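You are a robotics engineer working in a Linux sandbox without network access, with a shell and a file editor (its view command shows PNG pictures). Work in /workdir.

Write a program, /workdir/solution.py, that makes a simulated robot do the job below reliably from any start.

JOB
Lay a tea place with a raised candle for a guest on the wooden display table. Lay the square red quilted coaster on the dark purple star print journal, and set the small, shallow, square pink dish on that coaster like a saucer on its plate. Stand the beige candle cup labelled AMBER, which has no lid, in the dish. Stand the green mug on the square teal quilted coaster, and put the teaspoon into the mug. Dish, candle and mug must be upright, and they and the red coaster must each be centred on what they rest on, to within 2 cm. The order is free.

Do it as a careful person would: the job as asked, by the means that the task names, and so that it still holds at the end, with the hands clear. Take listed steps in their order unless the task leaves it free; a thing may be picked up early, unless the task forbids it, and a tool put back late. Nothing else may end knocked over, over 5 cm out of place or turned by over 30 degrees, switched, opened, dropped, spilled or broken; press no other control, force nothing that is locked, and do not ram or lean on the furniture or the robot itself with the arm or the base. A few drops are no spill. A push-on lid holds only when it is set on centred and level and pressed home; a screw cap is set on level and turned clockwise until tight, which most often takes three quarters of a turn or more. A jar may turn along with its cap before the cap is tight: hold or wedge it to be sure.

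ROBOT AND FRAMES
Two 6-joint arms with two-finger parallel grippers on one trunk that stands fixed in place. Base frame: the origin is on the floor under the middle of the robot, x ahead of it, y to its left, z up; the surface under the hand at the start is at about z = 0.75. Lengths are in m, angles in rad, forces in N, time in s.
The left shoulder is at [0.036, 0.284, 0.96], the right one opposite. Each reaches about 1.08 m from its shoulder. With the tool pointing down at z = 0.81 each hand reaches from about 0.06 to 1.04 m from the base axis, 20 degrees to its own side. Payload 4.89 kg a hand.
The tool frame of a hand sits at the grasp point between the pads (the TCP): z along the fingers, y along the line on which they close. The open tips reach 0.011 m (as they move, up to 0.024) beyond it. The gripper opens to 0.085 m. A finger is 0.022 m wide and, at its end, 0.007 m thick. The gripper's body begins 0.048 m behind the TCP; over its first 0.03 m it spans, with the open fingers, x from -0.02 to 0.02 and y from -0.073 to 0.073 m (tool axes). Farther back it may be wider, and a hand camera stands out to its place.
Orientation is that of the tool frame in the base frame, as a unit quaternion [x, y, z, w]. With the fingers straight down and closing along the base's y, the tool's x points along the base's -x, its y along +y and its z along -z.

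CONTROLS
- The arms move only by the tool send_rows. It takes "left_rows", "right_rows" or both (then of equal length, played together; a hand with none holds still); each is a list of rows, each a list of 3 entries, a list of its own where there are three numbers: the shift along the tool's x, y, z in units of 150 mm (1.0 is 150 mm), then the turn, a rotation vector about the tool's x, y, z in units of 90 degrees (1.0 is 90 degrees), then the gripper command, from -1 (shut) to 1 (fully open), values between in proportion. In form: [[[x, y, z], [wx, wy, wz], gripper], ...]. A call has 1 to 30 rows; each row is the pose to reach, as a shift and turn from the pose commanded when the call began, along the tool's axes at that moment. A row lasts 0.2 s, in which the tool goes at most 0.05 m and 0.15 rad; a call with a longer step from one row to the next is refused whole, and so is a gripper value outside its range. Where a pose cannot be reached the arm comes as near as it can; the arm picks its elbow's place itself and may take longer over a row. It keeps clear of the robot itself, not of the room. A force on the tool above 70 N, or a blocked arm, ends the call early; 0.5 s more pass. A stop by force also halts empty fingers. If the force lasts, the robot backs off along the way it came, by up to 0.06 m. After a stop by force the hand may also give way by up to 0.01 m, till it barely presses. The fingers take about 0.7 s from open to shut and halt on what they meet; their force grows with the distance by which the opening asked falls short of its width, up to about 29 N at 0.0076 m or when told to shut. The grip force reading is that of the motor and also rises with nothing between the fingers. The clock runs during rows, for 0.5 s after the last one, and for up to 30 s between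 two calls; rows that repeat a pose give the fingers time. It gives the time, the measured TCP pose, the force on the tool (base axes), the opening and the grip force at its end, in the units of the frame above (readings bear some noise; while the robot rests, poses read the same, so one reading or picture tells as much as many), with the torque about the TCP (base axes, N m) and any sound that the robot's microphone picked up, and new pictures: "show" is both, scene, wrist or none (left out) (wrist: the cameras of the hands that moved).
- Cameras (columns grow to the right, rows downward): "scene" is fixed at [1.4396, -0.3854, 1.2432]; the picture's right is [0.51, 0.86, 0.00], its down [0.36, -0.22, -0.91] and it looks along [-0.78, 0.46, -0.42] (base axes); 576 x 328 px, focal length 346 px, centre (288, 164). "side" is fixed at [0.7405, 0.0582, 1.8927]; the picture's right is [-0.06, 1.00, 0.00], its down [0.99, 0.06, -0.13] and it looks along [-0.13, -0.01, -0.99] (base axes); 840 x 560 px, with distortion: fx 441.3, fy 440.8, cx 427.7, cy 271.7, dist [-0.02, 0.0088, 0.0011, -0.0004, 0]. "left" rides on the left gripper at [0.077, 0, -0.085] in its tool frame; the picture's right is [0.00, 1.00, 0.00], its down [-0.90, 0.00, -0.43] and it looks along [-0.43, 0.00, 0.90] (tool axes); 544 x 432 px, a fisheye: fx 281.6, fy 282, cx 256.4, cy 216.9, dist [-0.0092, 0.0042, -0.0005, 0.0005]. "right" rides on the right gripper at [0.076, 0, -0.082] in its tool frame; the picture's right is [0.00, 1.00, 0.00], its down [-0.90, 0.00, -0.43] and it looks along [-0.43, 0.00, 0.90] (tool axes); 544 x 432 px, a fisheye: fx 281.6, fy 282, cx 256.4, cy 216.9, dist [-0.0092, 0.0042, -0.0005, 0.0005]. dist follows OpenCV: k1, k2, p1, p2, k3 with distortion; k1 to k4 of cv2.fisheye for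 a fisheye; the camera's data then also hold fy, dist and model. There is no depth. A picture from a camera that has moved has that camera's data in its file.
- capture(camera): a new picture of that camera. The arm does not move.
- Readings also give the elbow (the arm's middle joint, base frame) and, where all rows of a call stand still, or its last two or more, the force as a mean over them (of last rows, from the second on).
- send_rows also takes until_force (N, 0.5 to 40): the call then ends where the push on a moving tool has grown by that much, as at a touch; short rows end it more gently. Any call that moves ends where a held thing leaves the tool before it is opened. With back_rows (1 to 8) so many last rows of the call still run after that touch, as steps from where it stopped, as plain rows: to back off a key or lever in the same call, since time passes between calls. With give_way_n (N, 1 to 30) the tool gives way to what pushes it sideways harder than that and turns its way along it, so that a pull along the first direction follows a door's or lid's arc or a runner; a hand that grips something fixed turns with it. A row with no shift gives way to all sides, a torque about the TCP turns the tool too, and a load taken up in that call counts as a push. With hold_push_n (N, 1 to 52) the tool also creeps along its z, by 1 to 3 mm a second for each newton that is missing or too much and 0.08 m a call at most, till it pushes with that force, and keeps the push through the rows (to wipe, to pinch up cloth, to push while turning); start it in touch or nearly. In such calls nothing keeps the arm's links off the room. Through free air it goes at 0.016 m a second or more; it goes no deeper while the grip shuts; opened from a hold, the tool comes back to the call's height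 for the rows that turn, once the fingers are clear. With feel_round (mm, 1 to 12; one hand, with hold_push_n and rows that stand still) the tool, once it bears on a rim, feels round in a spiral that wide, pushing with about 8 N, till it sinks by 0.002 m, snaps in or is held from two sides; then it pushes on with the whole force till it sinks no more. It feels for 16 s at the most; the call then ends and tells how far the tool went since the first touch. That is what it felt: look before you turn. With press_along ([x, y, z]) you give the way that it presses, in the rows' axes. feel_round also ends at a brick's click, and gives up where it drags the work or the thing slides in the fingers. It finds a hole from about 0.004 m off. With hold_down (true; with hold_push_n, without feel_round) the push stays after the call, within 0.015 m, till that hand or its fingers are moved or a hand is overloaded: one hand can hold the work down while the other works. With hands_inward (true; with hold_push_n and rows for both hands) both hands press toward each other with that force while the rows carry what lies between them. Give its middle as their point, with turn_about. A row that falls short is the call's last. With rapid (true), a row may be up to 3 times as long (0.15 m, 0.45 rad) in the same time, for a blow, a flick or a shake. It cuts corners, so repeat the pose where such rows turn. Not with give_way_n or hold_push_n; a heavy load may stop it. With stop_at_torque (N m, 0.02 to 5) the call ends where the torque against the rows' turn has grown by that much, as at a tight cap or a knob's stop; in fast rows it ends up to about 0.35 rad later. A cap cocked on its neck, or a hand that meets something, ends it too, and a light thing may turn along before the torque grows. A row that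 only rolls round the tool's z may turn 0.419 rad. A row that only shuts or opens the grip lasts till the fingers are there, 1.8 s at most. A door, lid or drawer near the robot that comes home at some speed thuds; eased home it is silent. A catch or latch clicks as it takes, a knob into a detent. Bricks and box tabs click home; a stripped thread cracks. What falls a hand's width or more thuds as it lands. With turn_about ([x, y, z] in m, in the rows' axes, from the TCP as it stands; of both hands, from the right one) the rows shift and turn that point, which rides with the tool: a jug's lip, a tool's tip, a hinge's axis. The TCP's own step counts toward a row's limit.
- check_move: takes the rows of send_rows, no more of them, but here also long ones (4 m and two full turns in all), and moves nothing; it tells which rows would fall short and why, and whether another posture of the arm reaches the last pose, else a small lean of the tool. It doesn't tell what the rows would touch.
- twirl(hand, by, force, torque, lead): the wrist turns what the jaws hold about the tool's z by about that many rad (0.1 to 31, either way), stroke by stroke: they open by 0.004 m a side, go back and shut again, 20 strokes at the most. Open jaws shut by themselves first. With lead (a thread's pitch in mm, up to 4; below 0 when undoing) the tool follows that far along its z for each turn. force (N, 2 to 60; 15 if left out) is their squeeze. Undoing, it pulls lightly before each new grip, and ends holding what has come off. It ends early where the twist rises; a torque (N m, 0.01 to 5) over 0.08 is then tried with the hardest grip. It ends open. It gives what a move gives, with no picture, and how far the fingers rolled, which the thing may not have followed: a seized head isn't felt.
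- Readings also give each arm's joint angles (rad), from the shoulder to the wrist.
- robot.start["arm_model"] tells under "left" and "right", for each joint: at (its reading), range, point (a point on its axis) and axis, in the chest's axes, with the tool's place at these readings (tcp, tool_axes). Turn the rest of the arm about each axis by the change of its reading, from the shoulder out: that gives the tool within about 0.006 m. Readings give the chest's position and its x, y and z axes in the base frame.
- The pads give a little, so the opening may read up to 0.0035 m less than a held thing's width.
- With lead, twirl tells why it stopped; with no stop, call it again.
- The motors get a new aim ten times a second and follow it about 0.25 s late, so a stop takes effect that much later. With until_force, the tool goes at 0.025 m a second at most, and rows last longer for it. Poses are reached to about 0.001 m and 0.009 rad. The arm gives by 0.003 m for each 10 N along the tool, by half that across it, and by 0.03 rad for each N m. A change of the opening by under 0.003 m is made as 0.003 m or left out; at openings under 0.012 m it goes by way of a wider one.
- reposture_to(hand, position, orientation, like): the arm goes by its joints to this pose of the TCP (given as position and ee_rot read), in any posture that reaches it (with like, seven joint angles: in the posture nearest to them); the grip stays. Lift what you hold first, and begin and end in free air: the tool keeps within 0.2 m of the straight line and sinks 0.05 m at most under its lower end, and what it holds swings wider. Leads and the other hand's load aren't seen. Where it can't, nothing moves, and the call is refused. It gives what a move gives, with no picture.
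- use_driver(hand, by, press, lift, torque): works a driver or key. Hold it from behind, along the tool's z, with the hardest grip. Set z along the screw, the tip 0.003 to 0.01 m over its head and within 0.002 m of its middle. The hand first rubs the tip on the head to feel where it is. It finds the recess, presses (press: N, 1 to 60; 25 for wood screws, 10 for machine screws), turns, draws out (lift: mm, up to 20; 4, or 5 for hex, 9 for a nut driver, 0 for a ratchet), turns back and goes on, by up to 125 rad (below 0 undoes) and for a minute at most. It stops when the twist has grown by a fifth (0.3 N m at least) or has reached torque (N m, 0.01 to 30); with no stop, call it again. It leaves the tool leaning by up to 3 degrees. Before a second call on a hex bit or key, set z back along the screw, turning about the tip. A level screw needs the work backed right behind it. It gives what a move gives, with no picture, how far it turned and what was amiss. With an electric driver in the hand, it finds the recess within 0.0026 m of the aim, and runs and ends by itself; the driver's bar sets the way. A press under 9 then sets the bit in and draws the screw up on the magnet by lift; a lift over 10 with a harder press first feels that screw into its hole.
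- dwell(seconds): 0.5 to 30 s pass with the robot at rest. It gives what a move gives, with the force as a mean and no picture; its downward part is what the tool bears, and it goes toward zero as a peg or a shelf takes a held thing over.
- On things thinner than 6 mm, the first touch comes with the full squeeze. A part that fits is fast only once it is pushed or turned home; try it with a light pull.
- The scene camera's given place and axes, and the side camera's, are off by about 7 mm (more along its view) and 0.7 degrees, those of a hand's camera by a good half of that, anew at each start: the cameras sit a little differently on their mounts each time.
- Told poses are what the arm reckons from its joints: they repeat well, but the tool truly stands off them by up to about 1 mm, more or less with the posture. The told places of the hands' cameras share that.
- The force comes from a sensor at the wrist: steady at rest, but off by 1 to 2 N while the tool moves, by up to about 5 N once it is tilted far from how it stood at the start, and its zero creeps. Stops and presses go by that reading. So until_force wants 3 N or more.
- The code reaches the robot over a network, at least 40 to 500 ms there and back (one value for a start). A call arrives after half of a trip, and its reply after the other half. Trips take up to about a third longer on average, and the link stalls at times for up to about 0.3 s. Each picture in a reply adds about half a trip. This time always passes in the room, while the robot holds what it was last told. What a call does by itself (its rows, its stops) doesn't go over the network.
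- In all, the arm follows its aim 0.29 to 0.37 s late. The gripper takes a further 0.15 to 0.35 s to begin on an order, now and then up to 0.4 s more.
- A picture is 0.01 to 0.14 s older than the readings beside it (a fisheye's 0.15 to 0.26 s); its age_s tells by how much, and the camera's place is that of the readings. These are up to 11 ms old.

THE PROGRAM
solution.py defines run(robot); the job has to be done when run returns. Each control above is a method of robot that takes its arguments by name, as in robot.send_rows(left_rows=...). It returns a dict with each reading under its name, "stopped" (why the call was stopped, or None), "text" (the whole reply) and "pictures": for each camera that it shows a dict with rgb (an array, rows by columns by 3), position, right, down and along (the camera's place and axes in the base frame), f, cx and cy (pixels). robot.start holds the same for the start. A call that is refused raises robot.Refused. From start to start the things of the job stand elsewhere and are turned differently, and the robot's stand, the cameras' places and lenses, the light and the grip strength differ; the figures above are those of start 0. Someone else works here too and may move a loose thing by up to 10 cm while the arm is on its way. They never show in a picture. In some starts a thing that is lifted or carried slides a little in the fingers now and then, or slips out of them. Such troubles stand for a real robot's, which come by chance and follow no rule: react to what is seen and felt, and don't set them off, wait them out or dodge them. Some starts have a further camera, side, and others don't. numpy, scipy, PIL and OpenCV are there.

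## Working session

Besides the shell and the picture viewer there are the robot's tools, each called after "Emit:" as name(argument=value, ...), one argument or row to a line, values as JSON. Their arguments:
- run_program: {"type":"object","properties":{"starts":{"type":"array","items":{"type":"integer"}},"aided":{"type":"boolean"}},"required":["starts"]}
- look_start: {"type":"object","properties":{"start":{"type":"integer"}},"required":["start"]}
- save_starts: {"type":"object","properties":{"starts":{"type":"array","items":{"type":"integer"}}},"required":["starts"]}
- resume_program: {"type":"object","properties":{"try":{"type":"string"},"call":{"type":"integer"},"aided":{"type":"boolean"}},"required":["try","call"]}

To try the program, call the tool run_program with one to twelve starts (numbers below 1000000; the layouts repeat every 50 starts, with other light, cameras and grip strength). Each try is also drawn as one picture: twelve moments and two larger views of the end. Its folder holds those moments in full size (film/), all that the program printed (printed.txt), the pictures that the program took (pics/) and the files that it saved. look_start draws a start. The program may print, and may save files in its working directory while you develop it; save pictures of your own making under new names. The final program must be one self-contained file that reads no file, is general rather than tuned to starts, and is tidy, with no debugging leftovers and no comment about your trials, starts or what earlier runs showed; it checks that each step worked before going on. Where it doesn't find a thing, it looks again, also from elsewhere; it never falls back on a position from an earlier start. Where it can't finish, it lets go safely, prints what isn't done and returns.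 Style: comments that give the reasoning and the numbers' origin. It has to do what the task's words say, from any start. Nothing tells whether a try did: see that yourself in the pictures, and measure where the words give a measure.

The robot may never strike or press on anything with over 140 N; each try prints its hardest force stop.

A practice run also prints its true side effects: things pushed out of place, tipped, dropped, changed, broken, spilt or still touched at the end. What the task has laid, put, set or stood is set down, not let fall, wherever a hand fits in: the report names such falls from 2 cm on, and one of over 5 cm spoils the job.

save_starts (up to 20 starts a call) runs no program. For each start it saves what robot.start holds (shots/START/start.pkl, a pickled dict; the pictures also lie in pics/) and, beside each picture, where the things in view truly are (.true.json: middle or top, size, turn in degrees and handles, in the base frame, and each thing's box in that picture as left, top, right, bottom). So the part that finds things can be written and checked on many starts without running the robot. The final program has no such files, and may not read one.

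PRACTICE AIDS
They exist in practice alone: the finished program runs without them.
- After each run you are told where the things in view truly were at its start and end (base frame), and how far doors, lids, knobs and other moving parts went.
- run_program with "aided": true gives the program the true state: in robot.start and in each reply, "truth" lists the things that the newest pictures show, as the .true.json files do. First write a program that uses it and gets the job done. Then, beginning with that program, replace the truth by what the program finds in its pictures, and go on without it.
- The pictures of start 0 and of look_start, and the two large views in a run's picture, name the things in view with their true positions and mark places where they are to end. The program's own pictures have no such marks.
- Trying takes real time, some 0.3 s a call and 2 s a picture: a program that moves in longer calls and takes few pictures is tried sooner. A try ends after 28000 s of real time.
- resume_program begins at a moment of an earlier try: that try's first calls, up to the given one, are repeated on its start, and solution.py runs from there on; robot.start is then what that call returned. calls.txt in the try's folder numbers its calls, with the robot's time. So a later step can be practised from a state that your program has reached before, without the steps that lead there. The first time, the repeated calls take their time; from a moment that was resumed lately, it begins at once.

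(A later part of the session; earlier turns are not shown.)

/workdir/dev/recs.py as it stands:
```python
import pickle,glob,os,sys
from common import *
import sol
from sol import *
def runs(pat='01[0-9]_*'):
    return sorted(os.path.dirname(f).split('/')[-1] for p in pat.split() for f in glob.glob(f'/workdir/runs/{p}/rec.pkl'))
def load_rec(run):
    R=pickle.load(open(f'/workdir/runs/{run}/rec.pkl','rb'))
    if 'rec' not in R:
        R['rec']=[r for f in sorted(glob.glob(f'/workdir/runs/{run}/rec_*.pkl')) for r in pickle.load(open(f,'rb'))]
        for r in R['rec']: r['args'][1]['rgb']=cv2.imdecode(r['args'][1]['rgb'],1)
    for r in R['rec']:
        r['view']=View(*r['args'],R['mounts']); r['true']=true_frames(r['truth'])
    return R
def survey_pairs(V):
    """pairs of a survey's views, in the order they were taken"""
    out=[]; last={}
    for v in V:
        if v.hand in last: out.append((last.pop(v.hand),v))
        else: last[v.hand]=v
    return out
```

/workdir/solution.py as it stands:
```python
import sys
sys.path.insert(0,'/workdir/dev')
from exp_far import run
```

```bash
cd /workdir; cat src/cc_find.py; cat dev/build.py dev/aided.py dev/stub_aided.py dev/feas.py dev/exp_far.py dev/t_far.py
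```

```text
# ---------------------------------------------------------------- finding them in pictures

# match: the share of the visible edge that the pictures bear out; shown: how much of the edge is
# visible, 1 for each picture that has all of it; blur: how unsure they leave the place, in m.
Fit = namedtuple("Fit", "frame match shown blur")
FAIR_MATCH, SURE_MATCH = 0.45, 0.6  # things in plain view match by 0.6 to 0.9, look-alikes by up to 0.5


def in_sight(view, points, others):
    """Which points lie in the valid part of the picture, with none of these solids before them."""
    free = view.at(points, view.valid)[1]
    line = points[:, None] + unit(view.frame[:3, 3] - points)[:, None] * np.geomspace(0.003, 0.14, 12)[:, None]
    for shape, frame in others:
        if np.linalg.norm(frame[:3, 3] - points[0]) < 0.35:
            free &= shape.distance(frame, line).min(-1) > 0.001
    return free


def edge_offsets(view, shape, frame, others, reach):
    """Look across each visible bit of a thing's edges for where the picture has that edge.

    Returns the edges' points and outward directions, the offsets found, their strengths from 0
    to 1, the size of a pixel there, how far each is trusted and its share of the whole; or None.
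    """
    eye = view.frame[:3, 3]
    edges = shape.edges((eye - frame[:3, 3]) @ frame[:3, :3])
    kind = np.array([edge[0] for edge in edges for _ in edge[1]])
    points, along, out = [np.concatenate([edge[k] for edge in edges]) @ frame[:3, :3].T for k in (1, 2, 3)]
    points = points + frame[:3, 3]
    across = unit(np.cross(along, points - eye))
    across *= np.sign((across * out).sum(-1))[:, None]
    pixel = np.linalg.norm(points - eye, axis=-1) / view.focal[0]
    free = in_sight(view, points, others)
    if free.sum() < 3:
        return None
    trust = np.where(kind == "side", 0.3, 1.0)  # shadows and the table's glow blur the lower edges
    share, trust = trust[free] / trust.sum(), trust[free]
    points, across, kind, pixel = points[free], across[free], kind[free, None], pixel[free]
    step, places = np.maximum(pixel, reach / 6), np.arange(-14, 15)
    spots = view.project(points[:, None] + across[:, None] * (step[:, None] * places)[..., None])
    colours, valid = view.sample(spots)
    top, side = [view.sample(spots, view.like(colour))[0] for colour in (shape.top, shape.side)]

    def fall(values, inner=1.0, outer=1.0):
        return ndimage.correlate1d(values, np.r_[np.full(3, inner), 0, np.full(3, -outer)] / 3, axis=1)

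    # At the silhouette the thing's colour ends. A rim is lit, so it also shows as a step into
    # shade: against the vessel's own wall, or against a floor of much the same colour.
    ends = fall(np.where(kind == "side", side, top)) * (kind != "rim")
    if shape.vessel:
        shade = np.minimum(2.5 * fall(np.log(colours.mean(-1) + 8)), fall(top, outer=0))
        ends = np.maximum(ends, shade * (kind != "side"))
    ends = np.clip(ends, 0, 1) * ndimage.minimum_filter1d(valid, 3, axis=1)
    # That is blurred by a pixel or two; the steepest change of colour there is the edge.
    steep = np.linalg.norm(np.gradient(colours, axis=1), axis=-1) * np.sqrt(ends)
    near = np.exp(-0.5 * (places / np.maximum(reach / step, 1.5)[:, None]) ** 2)
    best = 1 + np.argmax((steep * near)[:, 1:-1], 1)
    before, peak, after = np.take_along_axis(steep, best[:, None] + (-1, 0, 1), 1).T
    between_pixels = np.clip((after - before) / np.maximum(4 * peak - 2 * before - 2 * after, 1e-6), -0.5, 0.5)
    strength = np.minimum(2 * np.take_along_axis(ends, best[:, None], 1)[:, 0], 1)
    return points, across, (places[best] + between_pixels) * step, strength, pixel, trust, share


def fit(name, frame, views, things, within=0.012):
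    """Shift and turn a thing, by about so much at most, until its edges lie on those in the pictures."""
    shape, others = SHAPES[name], solids(things, (name,))
    # What the pictures leave open stays as it was, so x, y and the turn are tied to the first frame.
    tie = np.diag((within ** 2 / 0.007 * np.array([1, 1, 15])) ** -2)
    frame, gone = settled(name, frame, things), np.zeros(3)
    for reach in np.maximum(within * 0.6 ** np.arange(4 + round(within / 0.004)), 0.001):
        found = [edge_offsets(view, shape, frame, others, reach) for view in views]
        if not any(found):
            return Fit(frame, 0.0, 0.0, np.inf)
        points, across, offset, strength, pixel, trust, share = map(np.concatenate, zip(*filter(None, found)))
        effect = np.column_stack([across[:, :2], np.cross(points - frame[:3, 3], across)[:, 2]])
        weight, change = trust / (2 * pixel) ** 2, np.zeros(3)
        for _ in range(3):  # edges that disagree with the rest count less and less
            agreed = weight * strength / (1 + ((offset - effect @ change) / (reach / 2 + pixel)) ** 2) ** 2
            change = np.linalg.solve(effect.T * agreed @ effect + tie, effect.T * agreed @ offset - tie @ gone)
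        gone += change
        frame = settled(name, pose(frame[:3, 3] + (*change[:2], 0), yaw_turn(change[2]) @ frame[:3, :3]), things)
    if name == "red":  # where it lies askew on an edge, the hands take it as if it lay flat below
        frame = levelled(frame, apply(frame, shape.skin())[:, 2].min())
    match = np.average(strength * (np.abs(offset) < 0.002 + 0.3 * pixel), weights=trust / pixel)
    spread = np.linalg.inv(effect.T * weight @ effect + np.diag(np.array([0.02, 0.02, 0.3]) ** -2))
    return Fit(frame, match, share.sum(), math.sqrt(np.linalg.eigvalsh(spread[:2, :2])[-1]))


def slid_by(name, frame, view):
    """How far a vessel has slid down in the fingers from this frame.

    So near the camera it lies in the hand's shade and before any background, so what counts is
    the contrast across its edges, whatever the colours. It may also be a little off sideways.
    """
    down, ahead, aside = grid(np.arange(-2, 31), np.arange(-2, 3), (-1, 0, 1))
    across = view.tool[:3, 1]
    shifts = 0.001 * (np.outer(ahead, np.cross(across, UP)) + np.outer(aside, across) - np.outer(down, UP))
    edges = SHAPES[name].edges((view.frame[:3, 3] - frame[:3, 3]) @ frame[:3, :3])
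    points, along = [np.concatenate([edge[k] for edge in edges]) for k in (1, 2)]
    step = view.project(apply(frame, points + 0.001 * along)) - view.project(apply(frame, points))
    normal, spots = unit(step)[:, ::-1] * (1, -1), view.project(apply(frame, points) + shifts[:, None])
    shades = cv2.GaussianBlur(np.log(view.rgb + 8), (0, 0), 1.0)
    (outer, valid), (inner, _) = [view.sample(spots + side * normal, shades) for side in (1, -1)]
    contrast = ((outer - inner) ** 2).sum(-1)
    match = (valid * contrast / (contrast + 0.01)).sum(-1) / np.maximum(valid.sum(-1), 1)
    return 0.001 * down[np.argmax(match - 0.03 * (down > 2) - 0.002 * ahead ** 2)]  # in doubt it has not slid


def candidates(name, views, low, high):
    """The few frames in an area in which a thing's outline best encloses its colour."""
    shape, patch = SHAPES[name], Patch(low, high, 0.002 if name == "spoon" else 0.004)
    heights = np.array([0.15, 0.5] if shape.round else [0.6]) * shape.height
    total, count = np.zeros(patch.shape, np.float32), np.full(patch.shape, 0.3, np.float32)
    for view in views:
        # Laid flat at any height within the thing, every picture has its colour at its place.
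        laid = [view.from_above(patch, TABLE_Z + height, view.like(shape.side if shape.round else shape.top)) for height in heights]
        weight = laid[0][1] / ((patch.points(TABLE_Z) - view.frame[:3, 3]) ** 2).sum(-1)
        total += weight * np.mean([like for like, _ in laid], 0)
        count += weight
    colour = total / count
    span = math.ceil((math.hypot(*shape.half) + 0.012) / patch.cell)
    spots = Patch([-span * patch.cell] * 2, [span * patch.cell] * 2, patch.cell).points(0.0)
    yaws, scores = np.arange(0, shape.period, math.radians(5)), []
    for yaw in yaws:
        outside = shape.plan_distance(spots @ yaw_turn(yaw))
        body, ring = outside < 0, (outside > 0.003) & (outside < 0.012)
        scores.append(cv2.filter2D(colour, -1, np.float32(body / body.sum() - ring / ring.sum()), borderType=cv2.BORDER_CONSTANT))
    score, turned = np.max(scores, 0), np.argmax(scores, 0)
    peaks = np.argwhere((score == ndimage.maximum_filter(score, round(0.04 / patch.cell))) & (score > 0.08))
    peaks = sorted(peaks, key=lambda peak: -score[tuple(peak)])[:5]
    return [pose((*patch.place(peak), TABLE_Z), yaw_turn(yaws[turned[tuple(peak)]])) for peak in peaks]


def facing_handle(frame, views):
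    """The mug's frame turned so that its x points to the handle, the only green beside the mug."""
    bow = np.radians(np.linspace(-60, 60, 7))
    bow = np.stack([0.042 + 0.03 * np.cos(bow), 0 * bow, 0.05 + 0.032 * np.sin(bow)], -1)
    frames = frame @ pose(axes=yaw_turn(np.radians(np.arange(0, 360, 3.0))))
    points, score = apply(frames, bow).reshape(-1, 3), 0.0
    for view in views:
        sight = points[:, None] + unit(points - view.frame[:3, 3])[:, None] * np.linspace(-0.1, 0.1, 21)[:, None]
        green, valid = view.at(points, view.like("green"))
        clear = valid & (SHAPES["mug"].distance(frame, sight).min(-1) > 0.002)
        score += clear * (green - 0.3) / ((points - view.frame[:3, 3]) ** 2).sum(-1)
    return frames[np.argmax(ndimage.gaussian_filter1d(score.reshape(len(frames), -1).sum(-1), 2, mode="wrap"))]


def leaning_spoon(mug, views):
    """The fit of a spoon that leans in the mug: its handle is a stripe across the plain inside."""
    frames = spoon_in(mug, np.radians(np.arange(0, 360, 2.0)), 62)  # the slope at which it meets the rim
    points = apply(frames, np.array([(x, 0, 0.007) for x in np.linspace(-0.062, 0.03, 16)]))
    mouth = mug[:3, 3] + SHAPES["mug"].height * UP
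    stripe, seen = np.zeros(len(frames)), np.zeros(len(frames))
    for view in views:
        eye = view.frame[:3, 3]
        if np.linalg.norm(eye - mouth) > 0.4 or unit(eye - mouth)[2] < 0.8:
            continue  # too far, or too slanting to look into the mug
        sight = unit(eye - points)
        inside = np.linalg.norm(points + sight * (mouth[2] - points[..., 2:]) / sight[..., 2:] - mouth, axis=-1) < 0.029
        across = unit(np.cross(frames[:, None, :3, 0], sight))
        spots = points[..., None, :] + across[..., None, :] * np.arange(-0.009, 0.01, 0.0015)[:, None]
        colours, valid = view.at(spots.reshape(-1, 3), np.log(view.rgb + 8))
        colours = colours.reshape(spots.shape)
        # The handle is 5 to 9 mm wide: it differs from both spots 6 mm aside, which are alike.
        left, middle, right = colours[..., :5, :], colours[..., 4:9, :], colours[..., 8:, :]
        contrast = np.abs(middle - (left + right) / 2).mean(-1) - np.abs(left - right).mean(-1) / 2
        visible = inside & valid.reshape(spots.shape[:-1]).all(-1)
        stripe += (visible * np.clip(contrast.max(-1) / 0.15, 0, 1)).sum(-1)
        seen += visible.sum(-1)
    match = (stripe / np.maximum(seen, 7)) ** 2  # the best of so many lines always shows a little
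    if seen.min() < 4:
        return Fit(frames[0], 0.0, 0.0, np.inf)
    return Fit(frames[np.argmax(match)], match.max(), 1.0, 0.001)


def search(name, views, things, low=AREA_LOW, high=AREA_HIGH):
    """The fits of a thing anywhere in an area, the best one first."""
    fits = [fit(name, frame, views, things) for frame in candidates(name, views, low, high)]
    if name == "spoon" and "mug" in things:
        fits.append(leaning_spoon(things["mug"], views))
    return sorted(fits, key=lambda found: -found.match)


def refind(name, frame, views, things):
    """The fit of a thing where it was; or, if that is clearly better, where it has been moved to."""
    if name == "spoon" and leans(frame):
        stay = leaning_spoon(things.get("mug", frame), views)
    else:
        stay = fit(name, frame, views, things, within=0.003)
    if stay.match > 0.75 or stay.blur > 0.006:
        return stay
    reach = 0.1 + max(SHAPES[name].half)  # someone may have moved it by 0.1 m
    others = [fit(name, frame, views, things)] + search(name, views, things, frame[:2, 3] - reach, frame[:2, 3] + reach)
    # A part of an outline fits in many places, so the less is shown, the clearer its lead must be.
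    better = [found for found in others if found.shown > 0.4 and found.blur < 0.003
              and found.match > max(SURE_MATCH, stay.match + (0.15 if found.shown > 0.8 else 0.3))]
    if not better:
        return stay
    best = max(better, key=lambda found: found.match)
    turned = yaw_of(best.frame) - yaw_of(frame)
    return best._replace(frame=best.frame @ pose(axes=yaw_turn(wrap(turned, SHAPES[name].period) - turned)))
import glob
src=''.join(open(f).read() for f in sorted(glob.glob('/workdir/src/*.py')))
open('/workdir/dev/sol.py','w').write(src)
import sys,pickle,time,traceback,builtins
from common import true_frames,NAMES
import sol
from sol import *
CAP=1100
PER={'red':90,'teal':90,'journal':180,'dish':90,'spoon':360,'mug':360,'candle':1e-6}
def mm(v): return '['+' '.join('%.1f'%x for x in np.atleast_1d(v)*1000)+']'
class Logged(Job):
    """Logs only; the truth (if any) is never used for control."""
    def __init__(s,robot):
        super().__init__(robot); s.rec=[]; s.T={}; s.f=open('log.txt','w'); s.tag='survey'; s.fresh=set()
        s.upd(robot.start); s.log('start')
    def upd(s,r):
        s.fresh={t['name'] for t in r.get('truth',[])}
        for t in r.get('truth',[]):
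            if t['name'] in NAMES.values(): s.T[t['name']]=t
    def log(s,*a): builtins.print('%.0f'%s.reading['time'],*a,file=s.f,flush=True)
    def err(s,name,frame=None):
        frame=s.things.get(name) if frame is None else frame
        if frame is None: return name+' LOST'
        if NAMES[name] not in s.T: return name+' ?'
        t=true_frames(s.T)[name]; tilt=s.T[NAMES[name]].get('tilt',0)
        return '%s%s%s%s'%(name,mm((t-frame)[:3,3]),' yaw%.0f'%np.degrees(wrap(yaw_of(t)-yaw_of(frame),np.radians(PER[name]))) if name!='candle' else '',' tilt%d'%tilt if tilt>1 else '')
    def view(s,h):
        links=s.balls(h)[len(hand_balls(OPEN)):][:Arm.LONG_LINK_BALLS]
        r=s.robot.capture(camera=h); s.upd(r)
        a=[h,r["pictures"][h],s.tool(h),s.opening(h),np.concatenate([links,s.balls(OTHER[h])])]
        s.rec.append(dict(tag=s.tag,time=s.reading['time'],args=a,truth=dict(s.T),seen=list(s.fresh),things=dict(s.things)))
        return View(*a,s.mounts)
    def send(s,rows,*a,**k):
        st=super().send(rows,*a,**k)
        if st and 'until_force' not in k or (st and 'left the tool' in st): s.log('STOP',st[:110])
        return st
    def survey(s):
        s.tag='survey'; super().survey(); s.log('SURVEY',*[s.err(n) for n in s.things],'unsure',list(s.unsure))
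    def inspect(s,name):
        s.tag='inspect '+name; n=len(s.rec); super().inspect(name); s.log('INSPECT',s.err(name),'views',len(s.rec)-n)
    def watch(s,views,skip=None):
        old=dict(s.things); fits,moved=super().watch(views,skip); s.fits=fits
        for n in moved: s.log('MOVED',n,mm((s.things[n]-old[n])[:3,3]),'m%.2f'%fits[n].match,'now',s.err(n))
        if s.T:
            T=true_frames(s.T)
            for n in s.things:
                if n!=skip and n in T and NAMES[n] in s.fresh and apart(T[n],s.things[n])>0.008 and not leans(s.things[n]): s.log('STALE',s.err(n),'m%.2f b%.1f'%(fits[n].match,1000*fits[n].blur))
        return fits,moved
    def follow(s,name,hands):
        s.tag='look %s'%name; ok=super().follow(name,hands)
        if name: s.log('follow',s.err(name),'m%.2f b%.1f'%(s.fits[name].match,1000*s.fits[name].blur),'' if ok else 'NOT OK')
        return ok
    def approach(s,p):
        h=list(p.holds)[0]; T=s.things[p.name]@p.holds[h]
        s.log('PLAN',p.name,'on',p.support,'%s g%.0f t%.0f%s w%.0f'%('+'.join(p.holds),p.gap*1000,np.degrees(np.arccos(min(1,-T[2,2]))),'f' if T[2,0]>0.01 else '',p.width*1000))
        super().approach(p)
    def lower(s,*a,**k):
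        t=super().lower(*a,**k); s.log('lower',None if t is None else mm(t)); return t
    def check_width(s,p):
        try: super().check_width(p)
        except Trouble: s.log('WIDTH',mm(s.width(p))); raise
    def check_seat(s,p,view):
        e=s.held_frame(p); head='seat %s sl%.0f'%(s.err(p.name,e),1000*slid_by(p.name,e,view))
        try: slid=super().check_seat(p,view)
        except Trouble: s.log(head,'BAD SEAT'); raise
        s.log(head,*(('SLID now',s.err(p.name)) if slid else ())); return slid
    def route(s,hand,goal):
        try: return super().route(hand,goal)
        except Trouble:
            s.log('NOWAY',hand,'from',mm(s.tool(hand)[:3,3]),'to',mm(goal[:3,3]),'gaps',mm(s.clearance(hand,np.array([s.tool(hand),goal]))),'other',mm(s.tool(OTHER[hand])[:3,3]),'q',np.round(s.reading[hand+'_joint angles'],2).tolist())
            s.dumps=getattr(s,'dumps',0)+1
            if s.dumps<4: pickle.dump((hand,goal,{k:v for k,v in s.reading.items() if k!='pictures'},dict(s.things),np.float32(s.world.cloud)),open('noway%d.pkl'%s.dumps,'wb'))
            raise
    def step(s):
        if s.reading['time']>CAP: s.log('CAP'); return False
        try: return super().step()
        except Trouble: raise
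        except Exception: s.log('EXC',traceback.format_exc()[-700:]); raise
    def put_away(s,name,shun):
        s.log('PUT AWAY',name); r=super().put_away(name,shun); s.log('put away',r); return r
    def review(s,p,arrived):
        s.tag='held '+p.name; r=super().review(p,arrived)
        if not SHAPES[p.name].vessel and NAMES[p.name] in s.T:
            t=s.T[NAMES[p.name]]; f=s.things[p.name]
            s.log('held',p.name,mm(np.array(t['centre'])-(f@[0,0,SHAPES[p.name].height/2,1])[:3]),'tilt',t.get('tilt',0),'%.0f'%np.degrees(np.arccos(min(1,f[2,2]))),'w'+mm(s.width(p)))
        if arrived and p.support: s.log('support',s.err(p.support),'m%.2f b%.1f'%(s.fits[p.support].match,1000*s.fits[p.support].blur))
        return r
    def put_aside(s,p): s.log('ASIDE'); super().put_aside(p)
    def make_room(s,n): s.log('MAKE ROOM'); super().make_room(n)
def run(robot):
    j=Logged(robot); sol.print=lambda *a:(j.log('TROUBLE',*a),builtins.print(*a))
    try:
        j.work(); j.log('END left',j.left(),'failures',j.failures); print('left',j.left(),'t',round(j.reading['time']))
    except Exception: traceback.print_exc(); j.log('CRASH',traceback.format_exc())
    finally:
        for r in j.rec:
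            p=r['args'][1]=dict(r['args'][1]); p['rgb']=cv2.imencode('.png',np.asarray(p['rgb']))[1]
        pickle.dump(dict(start={k:v for k,v in robot.start.items() if k!='pictures'},mounts=j.mounts),open('rec.pkl','wb'))
        for k in range(0,len(j.rec),60): pickle.dump(j.rec[k:k+60],open('rec_%03d.pkl'%k,'wb'))
import sys
sys.path.insert(0,'/workdir/dev')
from aided import run
from t_ghost import *
cloud,T0,_=cloud_of(os.environ.get('CL','016_start12'))
for sh,f in solids(T0): cloud=cloud[sh.distance(f,cloud[:,:3])>0.035]
OFF=pickle.load(open('offs.pkl','rb'))
def world(n):
    s=load(n); T=truth(n); off=np.append(OFF.get(n,(0,0)),0)
    w=World({h:Arm(h,s) for h in HANDS}); Q=cloud+np.append(off,0)
    w.map_clutter(Q[(Q[:,:2]>AREA_LOW).all(-1)&(Q[:,:2]<AREA_HIGH).all(-1)]); w.things.update(true_frames(T)); w.off=off
    w.top=Delaunay([f[:2,3] for f in w.things.values()],qhull_options='QJ'); return w
def short(w,p): return desc(w,p).split(' az')[0]+(' w' if p and p.name=='dish' and p.width<0.01 else '')
if __name__=='__main__':
  for n in map(int,sys.argv[1:]):
    w=world(n); rnd=np.random.default_rng(0); out=[]; t=time.time(); c=w.things['candle'][:2,3].copy()
    for name in SUPPORT:
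        p=plan_move(w,name,goals_for(name,w.things),rnd,0.0); x=''
        if name=='red' and (p is None or p.gap<0.01):
            s=plan_slide(w); x='(%s>%s)'%('%.0f'%(p.gap*1000) if p else '-',np.round((s.goal-w.things['red'])[:2,3]*100).astype(int) if s else None)
            if s: w.things['red']=s.goal; p=plan_move(w,name,goals_for(name,w.things),rnd,0.0)
        out.append('%s%s %s'%(name[0].upper(),x,short(w,p)))
        w.things[name]=p.goal if p else goals_for(name,w.things)[0][0]
    print('%2d'%n,'|'.join(out).replace('  ',' '),np.round(c*100).astype(int),np.round(w.off[:2]*100).astype(int),flush=True)
import sys,pickle
sys.path.insert(0,'/workdir/dev')
from sol import *
from common import true_frames
def run(robot):
    g=Rig(robot); T={t['name']:t for t in robot.start['truth']}; h='left'; arm=g.world.arms[h]
    def see():
        for t in robot.capture(camera='scene')['truth']: T[t['name']]=t
        return true_frames(T)['candle'], T['scented candle'].get('tilt',0)
    def goto(tool,speed=0.15):
        a,b=arm.solve(np.array([g.tool(h),tool]))[0]
        st=g.play({h:arm.skeleton(a+np.linspace(0,1,12)[1:,None]*(b-a))[1]},speed=speed,settle=3)
        if st: print(st)
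    g.move({'right':PARK['right']}); C,_=see(); print('base',arm.base)
    if C[0,3]>1.0:
        def at(W,turn_,tilt=88):
            p=np.array(W)+(0.2,-0.1,0.1); az=0
            for _ in range(30):
                tool=pose(p,tool_axes(az,math.radians(tilt),1)); q=arm.solve(tool)[0]
                p=p+0.7*(W-arm.skeleton(q)[0][3]); az=-q[0]+turn_
            return tool
        goto(at((0.6,0.2,0.95),-0.3))
        for (x,y),(dx,dy),z in (((0.76,0.34),(1,0),0.835),((0.76,0.30),(1,0),0.835),((0.76,0.27),(1,0),0.835),((0.77,0.24),(1,0),0.835),((0.78,0.22),(1,0),0.835),((0.815,0.18),(0,1),0.835),((0.76,0.275),(1,0),0.88),((0.77,0.24),(1,0),0.88)):
            tr=-0.45 if y>0.26 else -0.15; z=max(z,0.88) if y>0.32 else z
            goto(at((x-0.02*dx,y-0.02*dy,z+0.03),tr)); goto(at((x,y,z),tr),0.05); lean=None
            for s in np.arange(0.003,0.075,0.003):
                t=at((x+s*dx,y+s*dy,z),tr)
                if arm.solve(t)[1]<0: lean='reach'; break
                st=g.play({h:t},speed=0.02,settle=1); lean=[k for k in g.reading if 'leant' in k] or st
                if lean: break
            print(np.round(arm.skeleton(arm.solve(g.tool(h))[0])[0][3],3),'cmd',round(x+s*dx,3),round(y+s*dy,3),lean)
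            goto(at((x-0.02*dx,y-0.02*dy,z),tr),0.05)
    else:
        for back in (0.016,0.022,0.028,0.034):
            C,_=see(); t=math.radians(66); az=math.radians(-10)
            tool=pose(C[:3,3]-back*math.sin(t)*heading(az)+(0.068+0.006*math.sin(t)+(back-0.016)*math.cos(t)*0)*UP,tool_axes(az,t,1))
            goto(withdrawn(tool,0.09)); g.play({h:tool},speed=0.05); g.grip({h:0.0}); w=g.opening(h); C1,t1=see()
            g.play({h:shifted(tool,0.026*UP)},speed=0.04); C2,t2=see(); c2=T['scented candle']['centre']
            g.play({h:shifted(tool,(0.04,0,0.026))},speed=0.1); g.play({h:shifted(tool,(0,0,0.026))},speed=0.1); C3,t3=see(); c3=T['scented candle']['centre']
            st=g.play({h:shifted(tool,-0.008*UP)},speed=0.01,until_force=4); dz=g.tool(h)[2,3]-tool[2,3]
            g.grip({h:OPEN}); g.play({h:withdrawn(tool,0.09)},speed=0.08); C4,t4=see(); mid=C[:3,3]+0.044*UP
            print(back,'w %.1f'%(w*1000),'grip shift',np.round((C1-C)[:3,3]*1000),t1,'lifted',np.round((c2-mid)*1000),t2,'moved',np.round((c3-mid)*1000),t3,'touch %.1f'%(dz*1000),'end',np.round((C4-C)[:3,3]*1000),t4,[k for k in g.reading if 'leant' in k])
from feas import *
print({k:v for k,v in truth(2)['quilted tiger print tote bag'].items()})
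for n in map(int,sys.argv[1:]):
    w=world(n)
    for name in ('red','mug','dish'): w.things[name]=goals_for(name,w.things)[0][0]
    out=[]
    for back in (0,0.009,0.016,0.022,0.028):
        az,tilt,flip=grid(np.radians(np.arange(-30,75,3)),np.radians([30,40,48,52,56,60,63,66,69,72,75]),(0,1))
        place_=np.reshape(-back*np.sin(tilt),(-1,1))*heading(az)+(0.068+0.006*np.sin(tilt)+max(back-0.009,0)*np.cos(tilt))[:,None]*UP
        H=pose(place_,tool_axes(az,tilt,flip)); s=''
        for h in HANDS:
            g=hover_clearance(w,levelled(w.things['candle'],TABLE_Z)@pose(axes=yaw_turn(-yaw_of(w.things['candle']))),{h:H},OPEN,touching=('candle',)); k=np.argmax(g)
            s+=' %s%.0f(t%.0f%s a%.0f)'%(h[0],g[k]*1000,np.degrees(tilt[k]),'f'*int(flip[k]),np.degrees(az[k])) if g[k]>-0.5 else ' %s-'%h[0]
        out.append('b%.0f:%s'%(back*1000,s))
    print(n,' | '.join(out))
```

```bash
cd /workdir; cat > src/a0_doc.py <<'EOF'
"""Lay a tea place: red coaster on the journal, dish on that, candle in the dish; mug on the teal
coaster, teaspoon in the mug.

The two hand cameras survey the table: they calibrate themselves, find the job's things by colour
and outline, and map everything else by stereo so that the arms keep clear of it. Then the job
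does whatever the latest pictures show to be left, one move at a time. Each move is checked by the
jaws' width, by touch and by sight; where a check fails, the load is set down, the things are
looked for again and the move is planned anew. Lengths are in m, angles in rad, forces in N.
"""
EOF
ls src; cd dev; python3 - <<'EOF'
import glob
print(sorted(glob.glob('/workdir/src/*.py')))
EOF
python3 build.py; head -14 sol.py; cp sol.py ../solution.py; cat brief.py t_ghost.py common.py
```

```text
__pycache__
a0_doc.py
a_geom.py
b_view.py
c_things.py
cc_find.py
d_world.py
e_rig.py
f_plan.py
g_job.py
['/workdir/src/a0_doc.py', '/workdir/src/a_geom.py', '/workdir/src/b_view.py', '/workdir/src/c_things.py', '/workdir/src/cc_find.py', '/workdir/src/d_world.py', '/workdir/src/e_rig.py', '/workdir/src/f_plan.py', '/workdir/src/g_job.py']
"""Lay a tea place: red coaster on the journal, dish on that, candle in the dish; mug on the teal
coaster, teaspoon in the mug.

The two hand cameras survey the table: they calibrate themselves, find the job's things by colour
and outline, and map everything else by stereo so that the arms keep clear of it. Then the job
does whatever the latest pictures show to be left, one move at a time. Each move is checked by the
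jaws' width, by touch and by sight; where a check fails, the load is set down, the things are
looked for again and the move is planned anew. Lengths are in m, angles in rad, forces in N.
"""
import itertools
import math
from collections import namedtuple
from contextlib import suppress
from dataclasses import dataclass
import sys,glob,re
# brief.py RUN [start [t0 t1]]
def nums(l): return [abs(float(x)) for g in re.findall(r'\[([^\]]*)\]',l) for x in re.findall(r'-?\d+\.\d+',g)]
def m(l):
    x=re.search(r' m(\d\.\d+)',l); return float(x.group(1)) if x else 1
for d in sorted(glob.glob(f'/workdir/runs/{int(sys.argv[1]):03d}_*'),key=lambda d:int(d.split('start')[1])):
    if len(sys.argv)>2 and d.split('start')[1] not in sys.argv[2].split(','): continue
    print('==',d.split('/')[-1]); out=[]
    for l in open(d+'/log.txt'):
        l=l.strip(); w=l.split()
        if not w or not w[0].isdigit():
            if 'Error' in l: out.append(l[:60])
            continue
        if w[1]=='EXC': continue
        if len(sys.argv)>3:
            if not float(sys.argv[3])<=float(w[0])<=float(sys.argv[4]): continue
        else:
            n=max(nums(l),default=0)
            if w[1]=='start': continue
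            if w[1] in('follow','support') and n<2.6 and m(l)>0.6 and 'NOT' not in l: continue
            if w[1]=='seat' and n<2.6 and 'SLID' not in l and 'BAD' not in l: continue
            if w[1]=='held' and max(nums(l.split(' tilt')[0]))<5: continue
            if w[1]=='lower' and n<2.5 and 'None' not in l: continue
            if w[1]=='INSPECT' and 'LOST' not in l and (n<2.6 or 'spoon' in l and 'tilt6' in l) and 'views 2' in l: continue
            if w[1]=='SURVEY': l=' '.join([w[0],'SURVEY']+[x for x in re.findall(r'[a-z]+\[[^\]]*\](?: yaw-?\d+)?',l) if max(nums(x))>2.5 and not('spoon' in x and max(nums(x))>50)]+[l[l.index('unsure'):]])
        out.append(l.replace(' 0.0]',']').replace(' -0.0]',']').replace(' yaw0','').replace(' yaw-0',''))
    print(' | '.join(out))
from offl import *
def cloud_of(run,first=False):
    cache=f'/workdir/dev/cloud2_{run}.pkl'
    if not os.path.exists(cache):
        R=load_rec(run); S=list(itertools.takewhile(lambda r:r['tag']=='survey',R['rec'])); P=survey_pairs([r['view'] for r in S])
        pickle.dump((np.float32(clutter_points(P)),S[-1]['true'],R['start']),open(cache,'wb'))
    c,T,st=pickle.load(open(cache,'rb')); return np.float64(c),T,st
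def rig2(run):
    c,T,st=cloud_of(run); r=Rig(Fake(st)); r.reading=dict(st); r.world.things.update(T); r.world.map_clutter(c)
    for h in HANDS: place(r,h,PARK[h])
    return r
if __name__=='__main__':
  for run in runs(sys.argv[1]):
    w=rig2(run).world; H=((w.clutter==0)*np.arange(w.clutter.shape[2])).max(-1)*w.CELL
    L,n=ndimage.label(ndimage.binary_dilation(H>0)); out=[]
    for k in range(1,n+1):
        cells=np.argwhere((L==k)&(H>0))
        if len(cells)<60:
            xy=w.patch.place(cells); d=np.linalg.norm(w.cloud[:,None,:2]-xy.mean(0),axis=-1)[:,0]<0.012+0.5*np.ptp(xy,axis=0).max()
            z=w.cloud[d,2]
            if len(z): out.append('(%.2f,%.2f) c%d/%d h%.2f z%.2f-%.2f n%d a%.1f'%(*xy.mean(0),len(cells),(L==k).sum(),H[L==k].max(),*np.percentile(z,[10,90]),len(z),w.cloud[d,3].sum()*1e4))
    print(run,*out,sep='\n   ')
import pickle, json, glob, os, numpy as np, cv2
def load(n):
    return pickle.load(open(f'/workdir/shots/{n}/start.pkl','rb'))
def truth(n):
    out={}
    for f in sorted(glob.glob(f'/workdir/shots/{n}/pics/*.true.json')):
        for t in json.load(open(f))['things']:
            out.setdefault(t['name'],t)
    return out
def montage(ims, cols, path):
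    h=max(i.shape[0] for i in ims); w=max(i.shape[1] for i in ims)
    rows=(len(ims)+cols-1)//cols
    M=np.zeros((rows*h,cols*w,3),np.uint8)
    for k,i in enumerate(ims):
        if i.ndim==2: i=np.dstack([i]*3)
        r,c=divmod(k,cols); M[r*h:r*h+i.shape[0],c*w:c*w+i.shape[1]]=i
    cv2.imwrite(path,M[:,:,::-1])
def label(im,t,org=(5,20),s=0.7):
    im=np.ascontiguousarray(im).copy()
    cv2.putText(im,str(t),org,0,s,(0,0,0),4); cv2.putText(im,str(t),org,0,s,(255,255,0),1)
    return im
def pic(run,k):
    d=sorted(glob.glob(f'/workdir/runs/{run:03d}_*'))[0]
    f=sorted(glob.glob(f'{d}/pics/{k:03d}_*.png'))[0]
    p={a:(np.array(b) if isinstance(b,list) else b) for a,b in json.load(open(f[:-4]+'.json')).items()}
    p['rgb']=cv2.imread(f)[:,:,::-1].copy(); return p
def proj(p,X):
    d=(X-p['position'])@np.array([p['right'],p['down'],p['along']]).T
    r=np.hypot(d[...,0],d[...,1]); th=np.arctan2(r,d[...,2]); k=p['dist']; t2=th*th
    s=th*(1+t2*(k[0]+t2*(k[1]+t2*(k[2]+t2*k[3]))))/np.maximum(r,1e-9)
    return np.stack([p['f']*s*d[...,0]+p['cx'],p['fy']*s*d[...,1]+p['cy']],-1)
def plane(p,o,u,v,ur,vr,res,grid=0.01,gamma=1):
    a=np.arange(ur[0],ur[1],res); b=np.arange(vr[0],vr[1],res)
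    X=np.array(o)+a[None,:,None]*np.array(u)+b[:,None,None]*np.array(v)
    q=proj(p,X).astype(np.float32)
    im=cv2.remap(p['rgb'],q[...,0],q[...,1],cv2.INTER_CUBIC)
    im=(255*(im/255.)**gamma).astype(np.uint8)
    if grid:
      for i in range(int(np.ceil(ur[0]/grid)),int(ur[1]/grid)+1):
        for j in range(int(np.ceil(vr[0]/grid)),int(vr[1]/grid)+1):
            cv2.circle(im,(round((i*grid-ur[0])/res),round((j*grid-vr[0])/res)),2 if (i%5==0 and j%5==0) else 1,(255,0,0) if (i==0 or j==0) else (0,255,255),-1)
    return im
def survey(path):
    import sol
    s,out=pickle.load(open(path,'rb')); mounts={h:np.eye(4) for h in sol.HANDS}
    views=[sol.View(h,p,sol.pose(r[h+'_position'],sol.Rotation.from_quat(r[h+'_ee_rot']).as_matrix()),r[h+'_width'],mounts) for h,r,p in out]
    return s,views,mounts,out
NAMES={'red':'quilted blossom print coaster','journal':'cloth-bound star print journal','dish':'pin dish','candle':'scented candle','mug':'mug','teal':'quilted tiger print coaster','spoon':'teaspoon'}
def start_views(n):
    import sol
    s=load(n); mounts={h:np.eye(4) for h in sol.HANDS}
    return [sol.View(h,s['pictures'][h],sol.pose(s[h+'_position'],sol.Rotation.from_quat(s[h+'_ee_rot']).as_matrix()),s[h+'_width'],mounts) for h in sol.HANDS]
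def true_frames(T):
    import sol
    if isinstance(T,list): T={t['name']:t for t in T[::-1]}
    out={}
    for k,nm in NAMES.items():
        if nm not in T: continue
        t=T[nm]; f=sol.pose((*t['centre'][:2],t['foot_top_z'][0]),sol.yaw_turn(np.radians(t['yaw'])))
        if k=='mug': f=f@sol.pose((-0.0185,0,0))
        out[k]=f
    return out
```

Emit:
run_program(
  starts=[7,9],
  aided=false,
)

```text
start 7: the program ran to its end; ended at 567 s after 248 calls; force stops 0; side effects: none; picture: runs/021_start7/film.png
truly, at the start (base frame, m): quilted blossom print coaster middle [0.427, 0.275, 0.752], turned 90.0 degrees; cloth-bound star print journal middle [0.721, 0.209, 0.758], turned 176.0 degrees; pin dish middle [0.924, 0.058, 0.761], turned -19.0 degrees; scented candle middle [0.991, 0.223, 0.794], turned -26.0 degrees; mug middle [0.61, -0.031, 0.797], turned -90.0 degrees; quilted tiger print coaster middle [0.447, 0.027, 0.752], turned -42.0 degrees; teaspoon middle [0.511, -0.177, 0.757], turned 179.0 degrees; folded orange grove print pyjama shorts middle [0.516, 0.499, 0.802], turned -92.0 degrees; quilted tiger print clutch middle [0.841, 0.561, 1.034], turned -93.0 degrees; folded orange grove print pyjama shorts middle [0.511, 0.496, 0.781], turned -90.0 degrees; folded orange grove print pyjama shorts middle [0.506, 0.499, 0.76], turned -92.0 degrees; ticket roll middle [0.7, -0.05, 0.778], turned -90.0 degrees; thank-you card middle [0.69, -0.2, 0.75], turned -88.0 degrees
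truly, at the end (base frame, m): quilted blossom print coaster middle [0.72, 0.208, 0.768], turned -4.0 degrees; cloth-bound star print journal middle [0.721, 0.209, 0.758], turned 176.0 degrees; pin dish middle [0.72, 0.207, 0.782], turned -4.0 degrees; scented candle middle [0.723, 0.209, 0.819], turned -30.0 degrees; mug middle [0.447, 0.017, 0.802], turned -90.0 degrees; quilted tiger print coaster middle [0.447, 0.027, 0.752], turned -42.0 degrees; teaspoon middle [0.459, 0.043, 0.822], turned -149.0 degrees; folded orange grove print pyjama shorts middle [0.516, 0.499, 0.802], turned -92.0 degrees; folded orange grove print pyjama shorts middle [0.511, 0.496, 0.781], turned -90.0 degrees; folded orange grove print pyjama shorts middle [0.506, 0.499, 0.76], turned -92.0 degrees
truly, parts that move: ticket printer print key slides from 0 (shut) to 2 (open) mm: -0 at the start, -0 to -0 on the way, -0 at the end; ticket printer lid turns from 0 (shut) to 105 (open) degrees: -0 at the start, -0 to -0 on the way, -0 at the end; ticket printer power dial turns from 0 (shut) to 90 (open) degrees: 0 at the start, 0 to 0 on the way, 0 at the end
pink dish: it is not in the fingers
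The tea place is laid.

start 9: the program ran to its end; ended at 439 s after 224 calls; force stops 0; side effects: none; picture: runs/021_start9/film.png
truly, at the start (base frame, m): quilted blossom print coaster middle [0.532, 0.242, 0.752], turned -118.0 degrees; cloth-bound star print journal middle [0.785, 0.18, 0.758], turned 87.0 degrees; pin dish middle [0.902, 0.028, 0.761], turned -10.0 degrees; scented candle middle [0.962, 0.154, 0.794], turned 173.0 degrees; mug middle [0.665, -0.042, 0.797], turned -90.0 degrees; quilted tiger print coaster middle [0.52, 0.05, 0.752], turned -90.0 degrees; teaspoon middle [0.645, -0.212, 0.757], turned -102.0 degrees; quilted tiger print clutch middle [0.891, 0.561, 1.034], turned -93.0 degrees; folded orange grove print pyjama shorts middle [0.566, 0.499, 0.802], turned -92.0 degrees; folded orange grove print pyjama shorts middle [0.561, 0.496, 0.781], turned -90.0 degrees; folded orange grove print pyjama shorts middle [0.556, 0.499, 0.76], turned -92.0 degrees; ticket roll middle [0.75, -0.05, 0.778], turned -90.0 degrees
truly, at the end (base frame, m): quilted blossom print coaster middle [0.783, 0.18, 0.768], turned 177.0 degrees; cloth-bound star print journal middle [0.785, 0.18, 0.758], turned 87.0 degrees; pin dish middle [0.783, 0.18, 0.782], turned -3.0 degrees; scented candle middle [0.782, 0.181, 0.819], turned -144.0 degrees; mug middle [0.52, 0.041, 0.802], turned -90.0 degrees; quilted tiger print coaster middle [0.52, 0.05, 0.752], turned -90.0 degrees; teaspoon middle [0.51, 0.072, 0.823], turned -48.0 degrees; folded orange grove print pyjama shorts middle [0.566, 0.499, 0.802], turned -92.0 degrees; folded orange grove print pyjama shorts middle [0.561, 0.496, 0.781], turned -90.0 degrees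; folded orange grove print pyjama shorts middle [0.556, 0.499, 0.76], turned -92.0 degrees
truly, parts that move: ticket printer print key slides from 0 (shut) to 2 (open) mm: -0 at the start, -0 to -0 on the way, -0 at the end; ticket printer lid turns from 0 (shut) to 105 (open) degrees: -0 at the start, -0 to -0 on the way, -0 at the end; ticket printer power dial turns from 0 (shut) to 90 (open) degrees: 0 at the start, 0 to 0 on the way, 0 at the end
The tea place is laid.
```

```bash
cd /workdir; cmp solution.py dev/sol.py && echo same; ls runs/021_start7 | head; cat dev/offl.py; cat dev/t_bag.py | head -40
```

```text
same
calls.txt
film
film.png
pics
printed.txt
solution.py
from recs import *
import time
class Fake:
    class Refused(Exception): pass
    def __init__(s,start): s.start=start
def rig_of(run):
    cache=f'/workdir/dev/cache_{run}.pkl'
    if not os.path.exists(cache):
        R=load_rec(run); S=[r for r in R['rec'] if r['tag']=='survey']; V=[r['view'] for r in S]
        st={k:v for k,v in R['start'].items() if k!='pictures'}
        pickle.dump((st,clutter_points(survey_pairs(V)),S[-1]['true']),open(cache,'wb'))
    st,cloud,T=pickle.load(open(cache,'rb'))
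    r=Rig(Fake(st)); r.reading=dict(st); r.world.things.update(T); r.world.map_clutter(cloud)
    for h in HANDS: place(r,h,PARK[h])
    return r
def place(r,h,T): r.reading[h+'_position']=T[:3,3].copy(); r.reading[h+'_ee_rot']=Rotation.from_matrix(T[:3,:3]).as_quat()
def desc(w,p):
    if p is None: return 'NONE'
    h=list(p.holds)[0]; T=w.things[p.name]@p.holds[h]
    return '%s g%2.0f t%2.0f%s az%d w%2.0f'%(h[0] if len(p.holds)==1 else 'b',p.gap*1000,np.degrees(np.arccos(min(1,-T[2,2]))),'f' if T[2,0]>0.01 else ' ',np.degrees(np.arctan2(T[1,2],T[0,2])),(p.width or p.opening)*1000)
from feas import *
print([np.round(offset(truth(n))[:2]*1000).tolist() for n in range(0,40,4)], {k:v for k,v in truth(27).items() if 'tote' in k})
w=world(27); c=w.cloud; s=pickle.load(open('../runs/015_start27/r.pkl','rb'))
hit=pose(s['left_position'],Rotation.from_quat(s['left_ee_rot']).as_matrix())
g=grips_for('candle')[0]; pick=hover_clearance(w,w.things['candle'],g.holds,g.opening,touching=('candle',)); k=np.argsort(-pick)[:6]
for i in k:
    T=w.things['candle']@g.holds['left'][i]; o=[]
    for lift in(0,0.035,0.07):
        B,sp=w.robot_balls('left',withdrawn(T,lift),OPEN); room=w.room(B[:,:3],('candle',))-B[:,3]; j=np.argmin(room); o.append('b%d %.0f sp%.0f tab%.0f'%(j,room[j]*1000,sp*1000,1000*(B[:,2]-B[:,3]-0.75).min()))
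    print('%.0f'%(pick[i]*1000),'t%.0f az%.0f'%(np.degrees(np.arccos(-T[2,2])),np.degrees(np.arctan2(T[1,2],T[0,2]))),o)
best=w.things['candle']@g.holds['left'][k[0]]
ims=[]; K=1600
for z in(0.82,0.87,0.92,0.97,1.02,1.06):
    im=np.zeros((400,480,3),np.uint8); P=lambda p:(int((p[1]-0.1)*K),int((p[0]-0.72)*K))
    L=int(round((z-0.75)/0.005))
    for i,j in np.argwhere(w.clutter[:,:,L]==0): p=w.patch.place((i,j)); cv2.rectangle(im,P(p-0.0025),P(p+0.0025),(60,60,60),-1)
    for p in c[np.abs(c[:,2]-z)<0.012]: cv2.circle(im,P(p),1,(255,255,0),-1)
    for T,col in((hit,(255,0,0)),(best,(0,255,255))):
        for b in w.robot_balls('left',T,OPEN)[0]:
            if abs(b[2]-z)<b[3]: cv2.circle(im,P(b),int(K*np.sqrt(b[3]**2-(b[2]-z)**2)),col,1)
    ims.append(label(im,z))
montage(ims,3,'../view/a.png')
```

View /workdir/runs/021_start7/film.png

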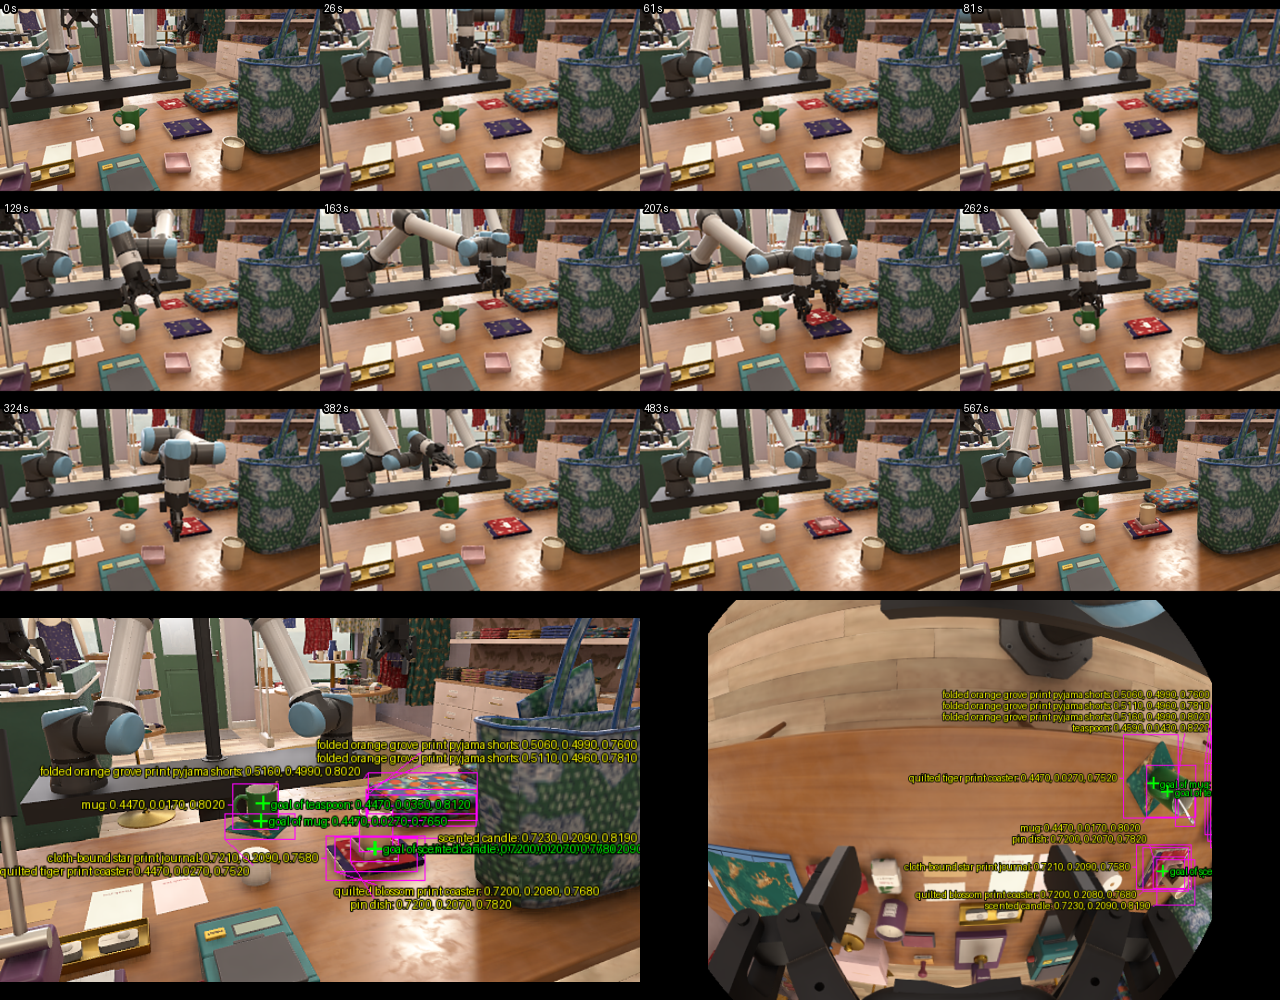

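```bash
cd /workdir; grep -h -i "leant" runs/*/calls.txt runs/*/printed.txt runs/*/log.txt 2>/dev/null | cut -c1-400 | head; head -c 900 runs/021_start7/calls.txt; echo; grep -n -i "STOP" runs/016_*/log.txt | cut -c1-200; cat dev/exp_links.py | grep -n leant; cat dev/ed.py
```

```text
-0.003 [ 0.7  0.3 -1.3] None {'the left forearm leant on something, up to 8 N': ''} [-1.9, -1.4, -2.7]
-0.006 [-0.1 -0.2 -2.7] None {'the left forearm leant on something, up to 22 N': ''} [-1.5, -1.1, -2.2]
-0.009 [ 0.1 -0.6 -5. ] None {'the left forearm leant on something, up to 36 N': ''} [-1.4, -0.3, -3.1]
-0.012 [-0.1 -0.9 -8.2] None {'the left forearm leant on something, up to 53 N': ''} [-2.3, -0.4, -2.6]
-0.015 [  1.8   1.1 -10.8] None {'the left forearm leant on something, up to 66 N': ''} [-0.9, -0.8, -2.6]
-0.018 [  3.1   1.7 -11.2] stopped in row 5 (left hand): the arm was blocked (forearm on something outside); the commanded pose is now the measured one {'the left forearm leant on something, up to 81 N': ''} [-1.9, 0.7, -2.6]
w1 side s 0.087 moved [ 3. -8.  0.] tilt 0 ['the right forearm leant on something, up to 8 N'] dist-r 64.3 dir 106 z 0.849 model gap 6.4 ball 44 q [ 0.59  1.21  1.09  3.81  1.88 -3.06]
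w1 back s 0.12 moved [-2. -6.  0.] tilt 0 ['the right forearm leant on something, up to 14 N'] dist-r 92.4 dir 140 z 0.851 model gap 25.1 ball 41 q [ 0.56  1.39  0.68  3.57  1.87 -3.06]
1 2.9 s send_rows
2 3.3 s capture
3 4.0 s capture
4 6.2 s send_rows
5 6.7 s capture
6 7.3 s capture
7 11.2 s send_rows
8 11.6 s capture
9 12.3 s capture
10 14.7 s send_rows
11 15.1 s capture
12 15.8 s capture
13 21.1 s send_rows
14 25.8 s send_rows
15 26.2 s capture
16 28.4 s send_rows
17 28.8 s capture
18 36.1 s send_rows
19 36.6 s capture
20 38.9 s send_rows
21 39.3 s capture
22 42.9 s send_rows
23 43.3 s capture
24 45.5 s send_rows
25 46.0 s capture
26 52.7 s send_rows
27 53.1 s capture
28 55.4 s send_rows
29 55.8 s capture
30 61.0 s send_rows
31 66.3 s send_rows
32 66.8 s capture
33 69.0 s send_rows
34 69.4 s capture
35 73.9 s send_rows
36 78.1 s send_rows
37 78.6 s capture
38 80.8 s send_rows
39 81.2 s capture
40 85.0 s send_rows
41 85.5 s capture
42 87.7 s send_rows
43 88.1 s capture
44 92.8 s send_rows
45 93.2 s capture
46 95.6 s send_rows
47 96.0 s capture
48 118.8 s send_rows
49
runs/016_start12/log.txt:93:505 STOP stopped in row 4 (left hand): the arm was blocked; the commanded pose is now the measured one
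runs/016_start12/log.txt:95:509 TROUBLE candle: stopped in row 4 (left hand): the arm was blocked
runs/016_start3/log.txt:57:361 STOP stopped in row 8 (right hand): the held thing left the tool; the commanded pose is now the measured one
runs/016_start3/log.txt:62:366 TROUBLE teaspoon: stopped in row 8 (right hand): the held thing left the tool
def sub(p,*pairs):
    p='/workdir/src/'+p; s=open(p).read()
    for a,b in pairs:
        assert s.count(a)==1,(p,a,s.count(a)); s=s.replace(a,b)
    open(p,'w').write(s)
```

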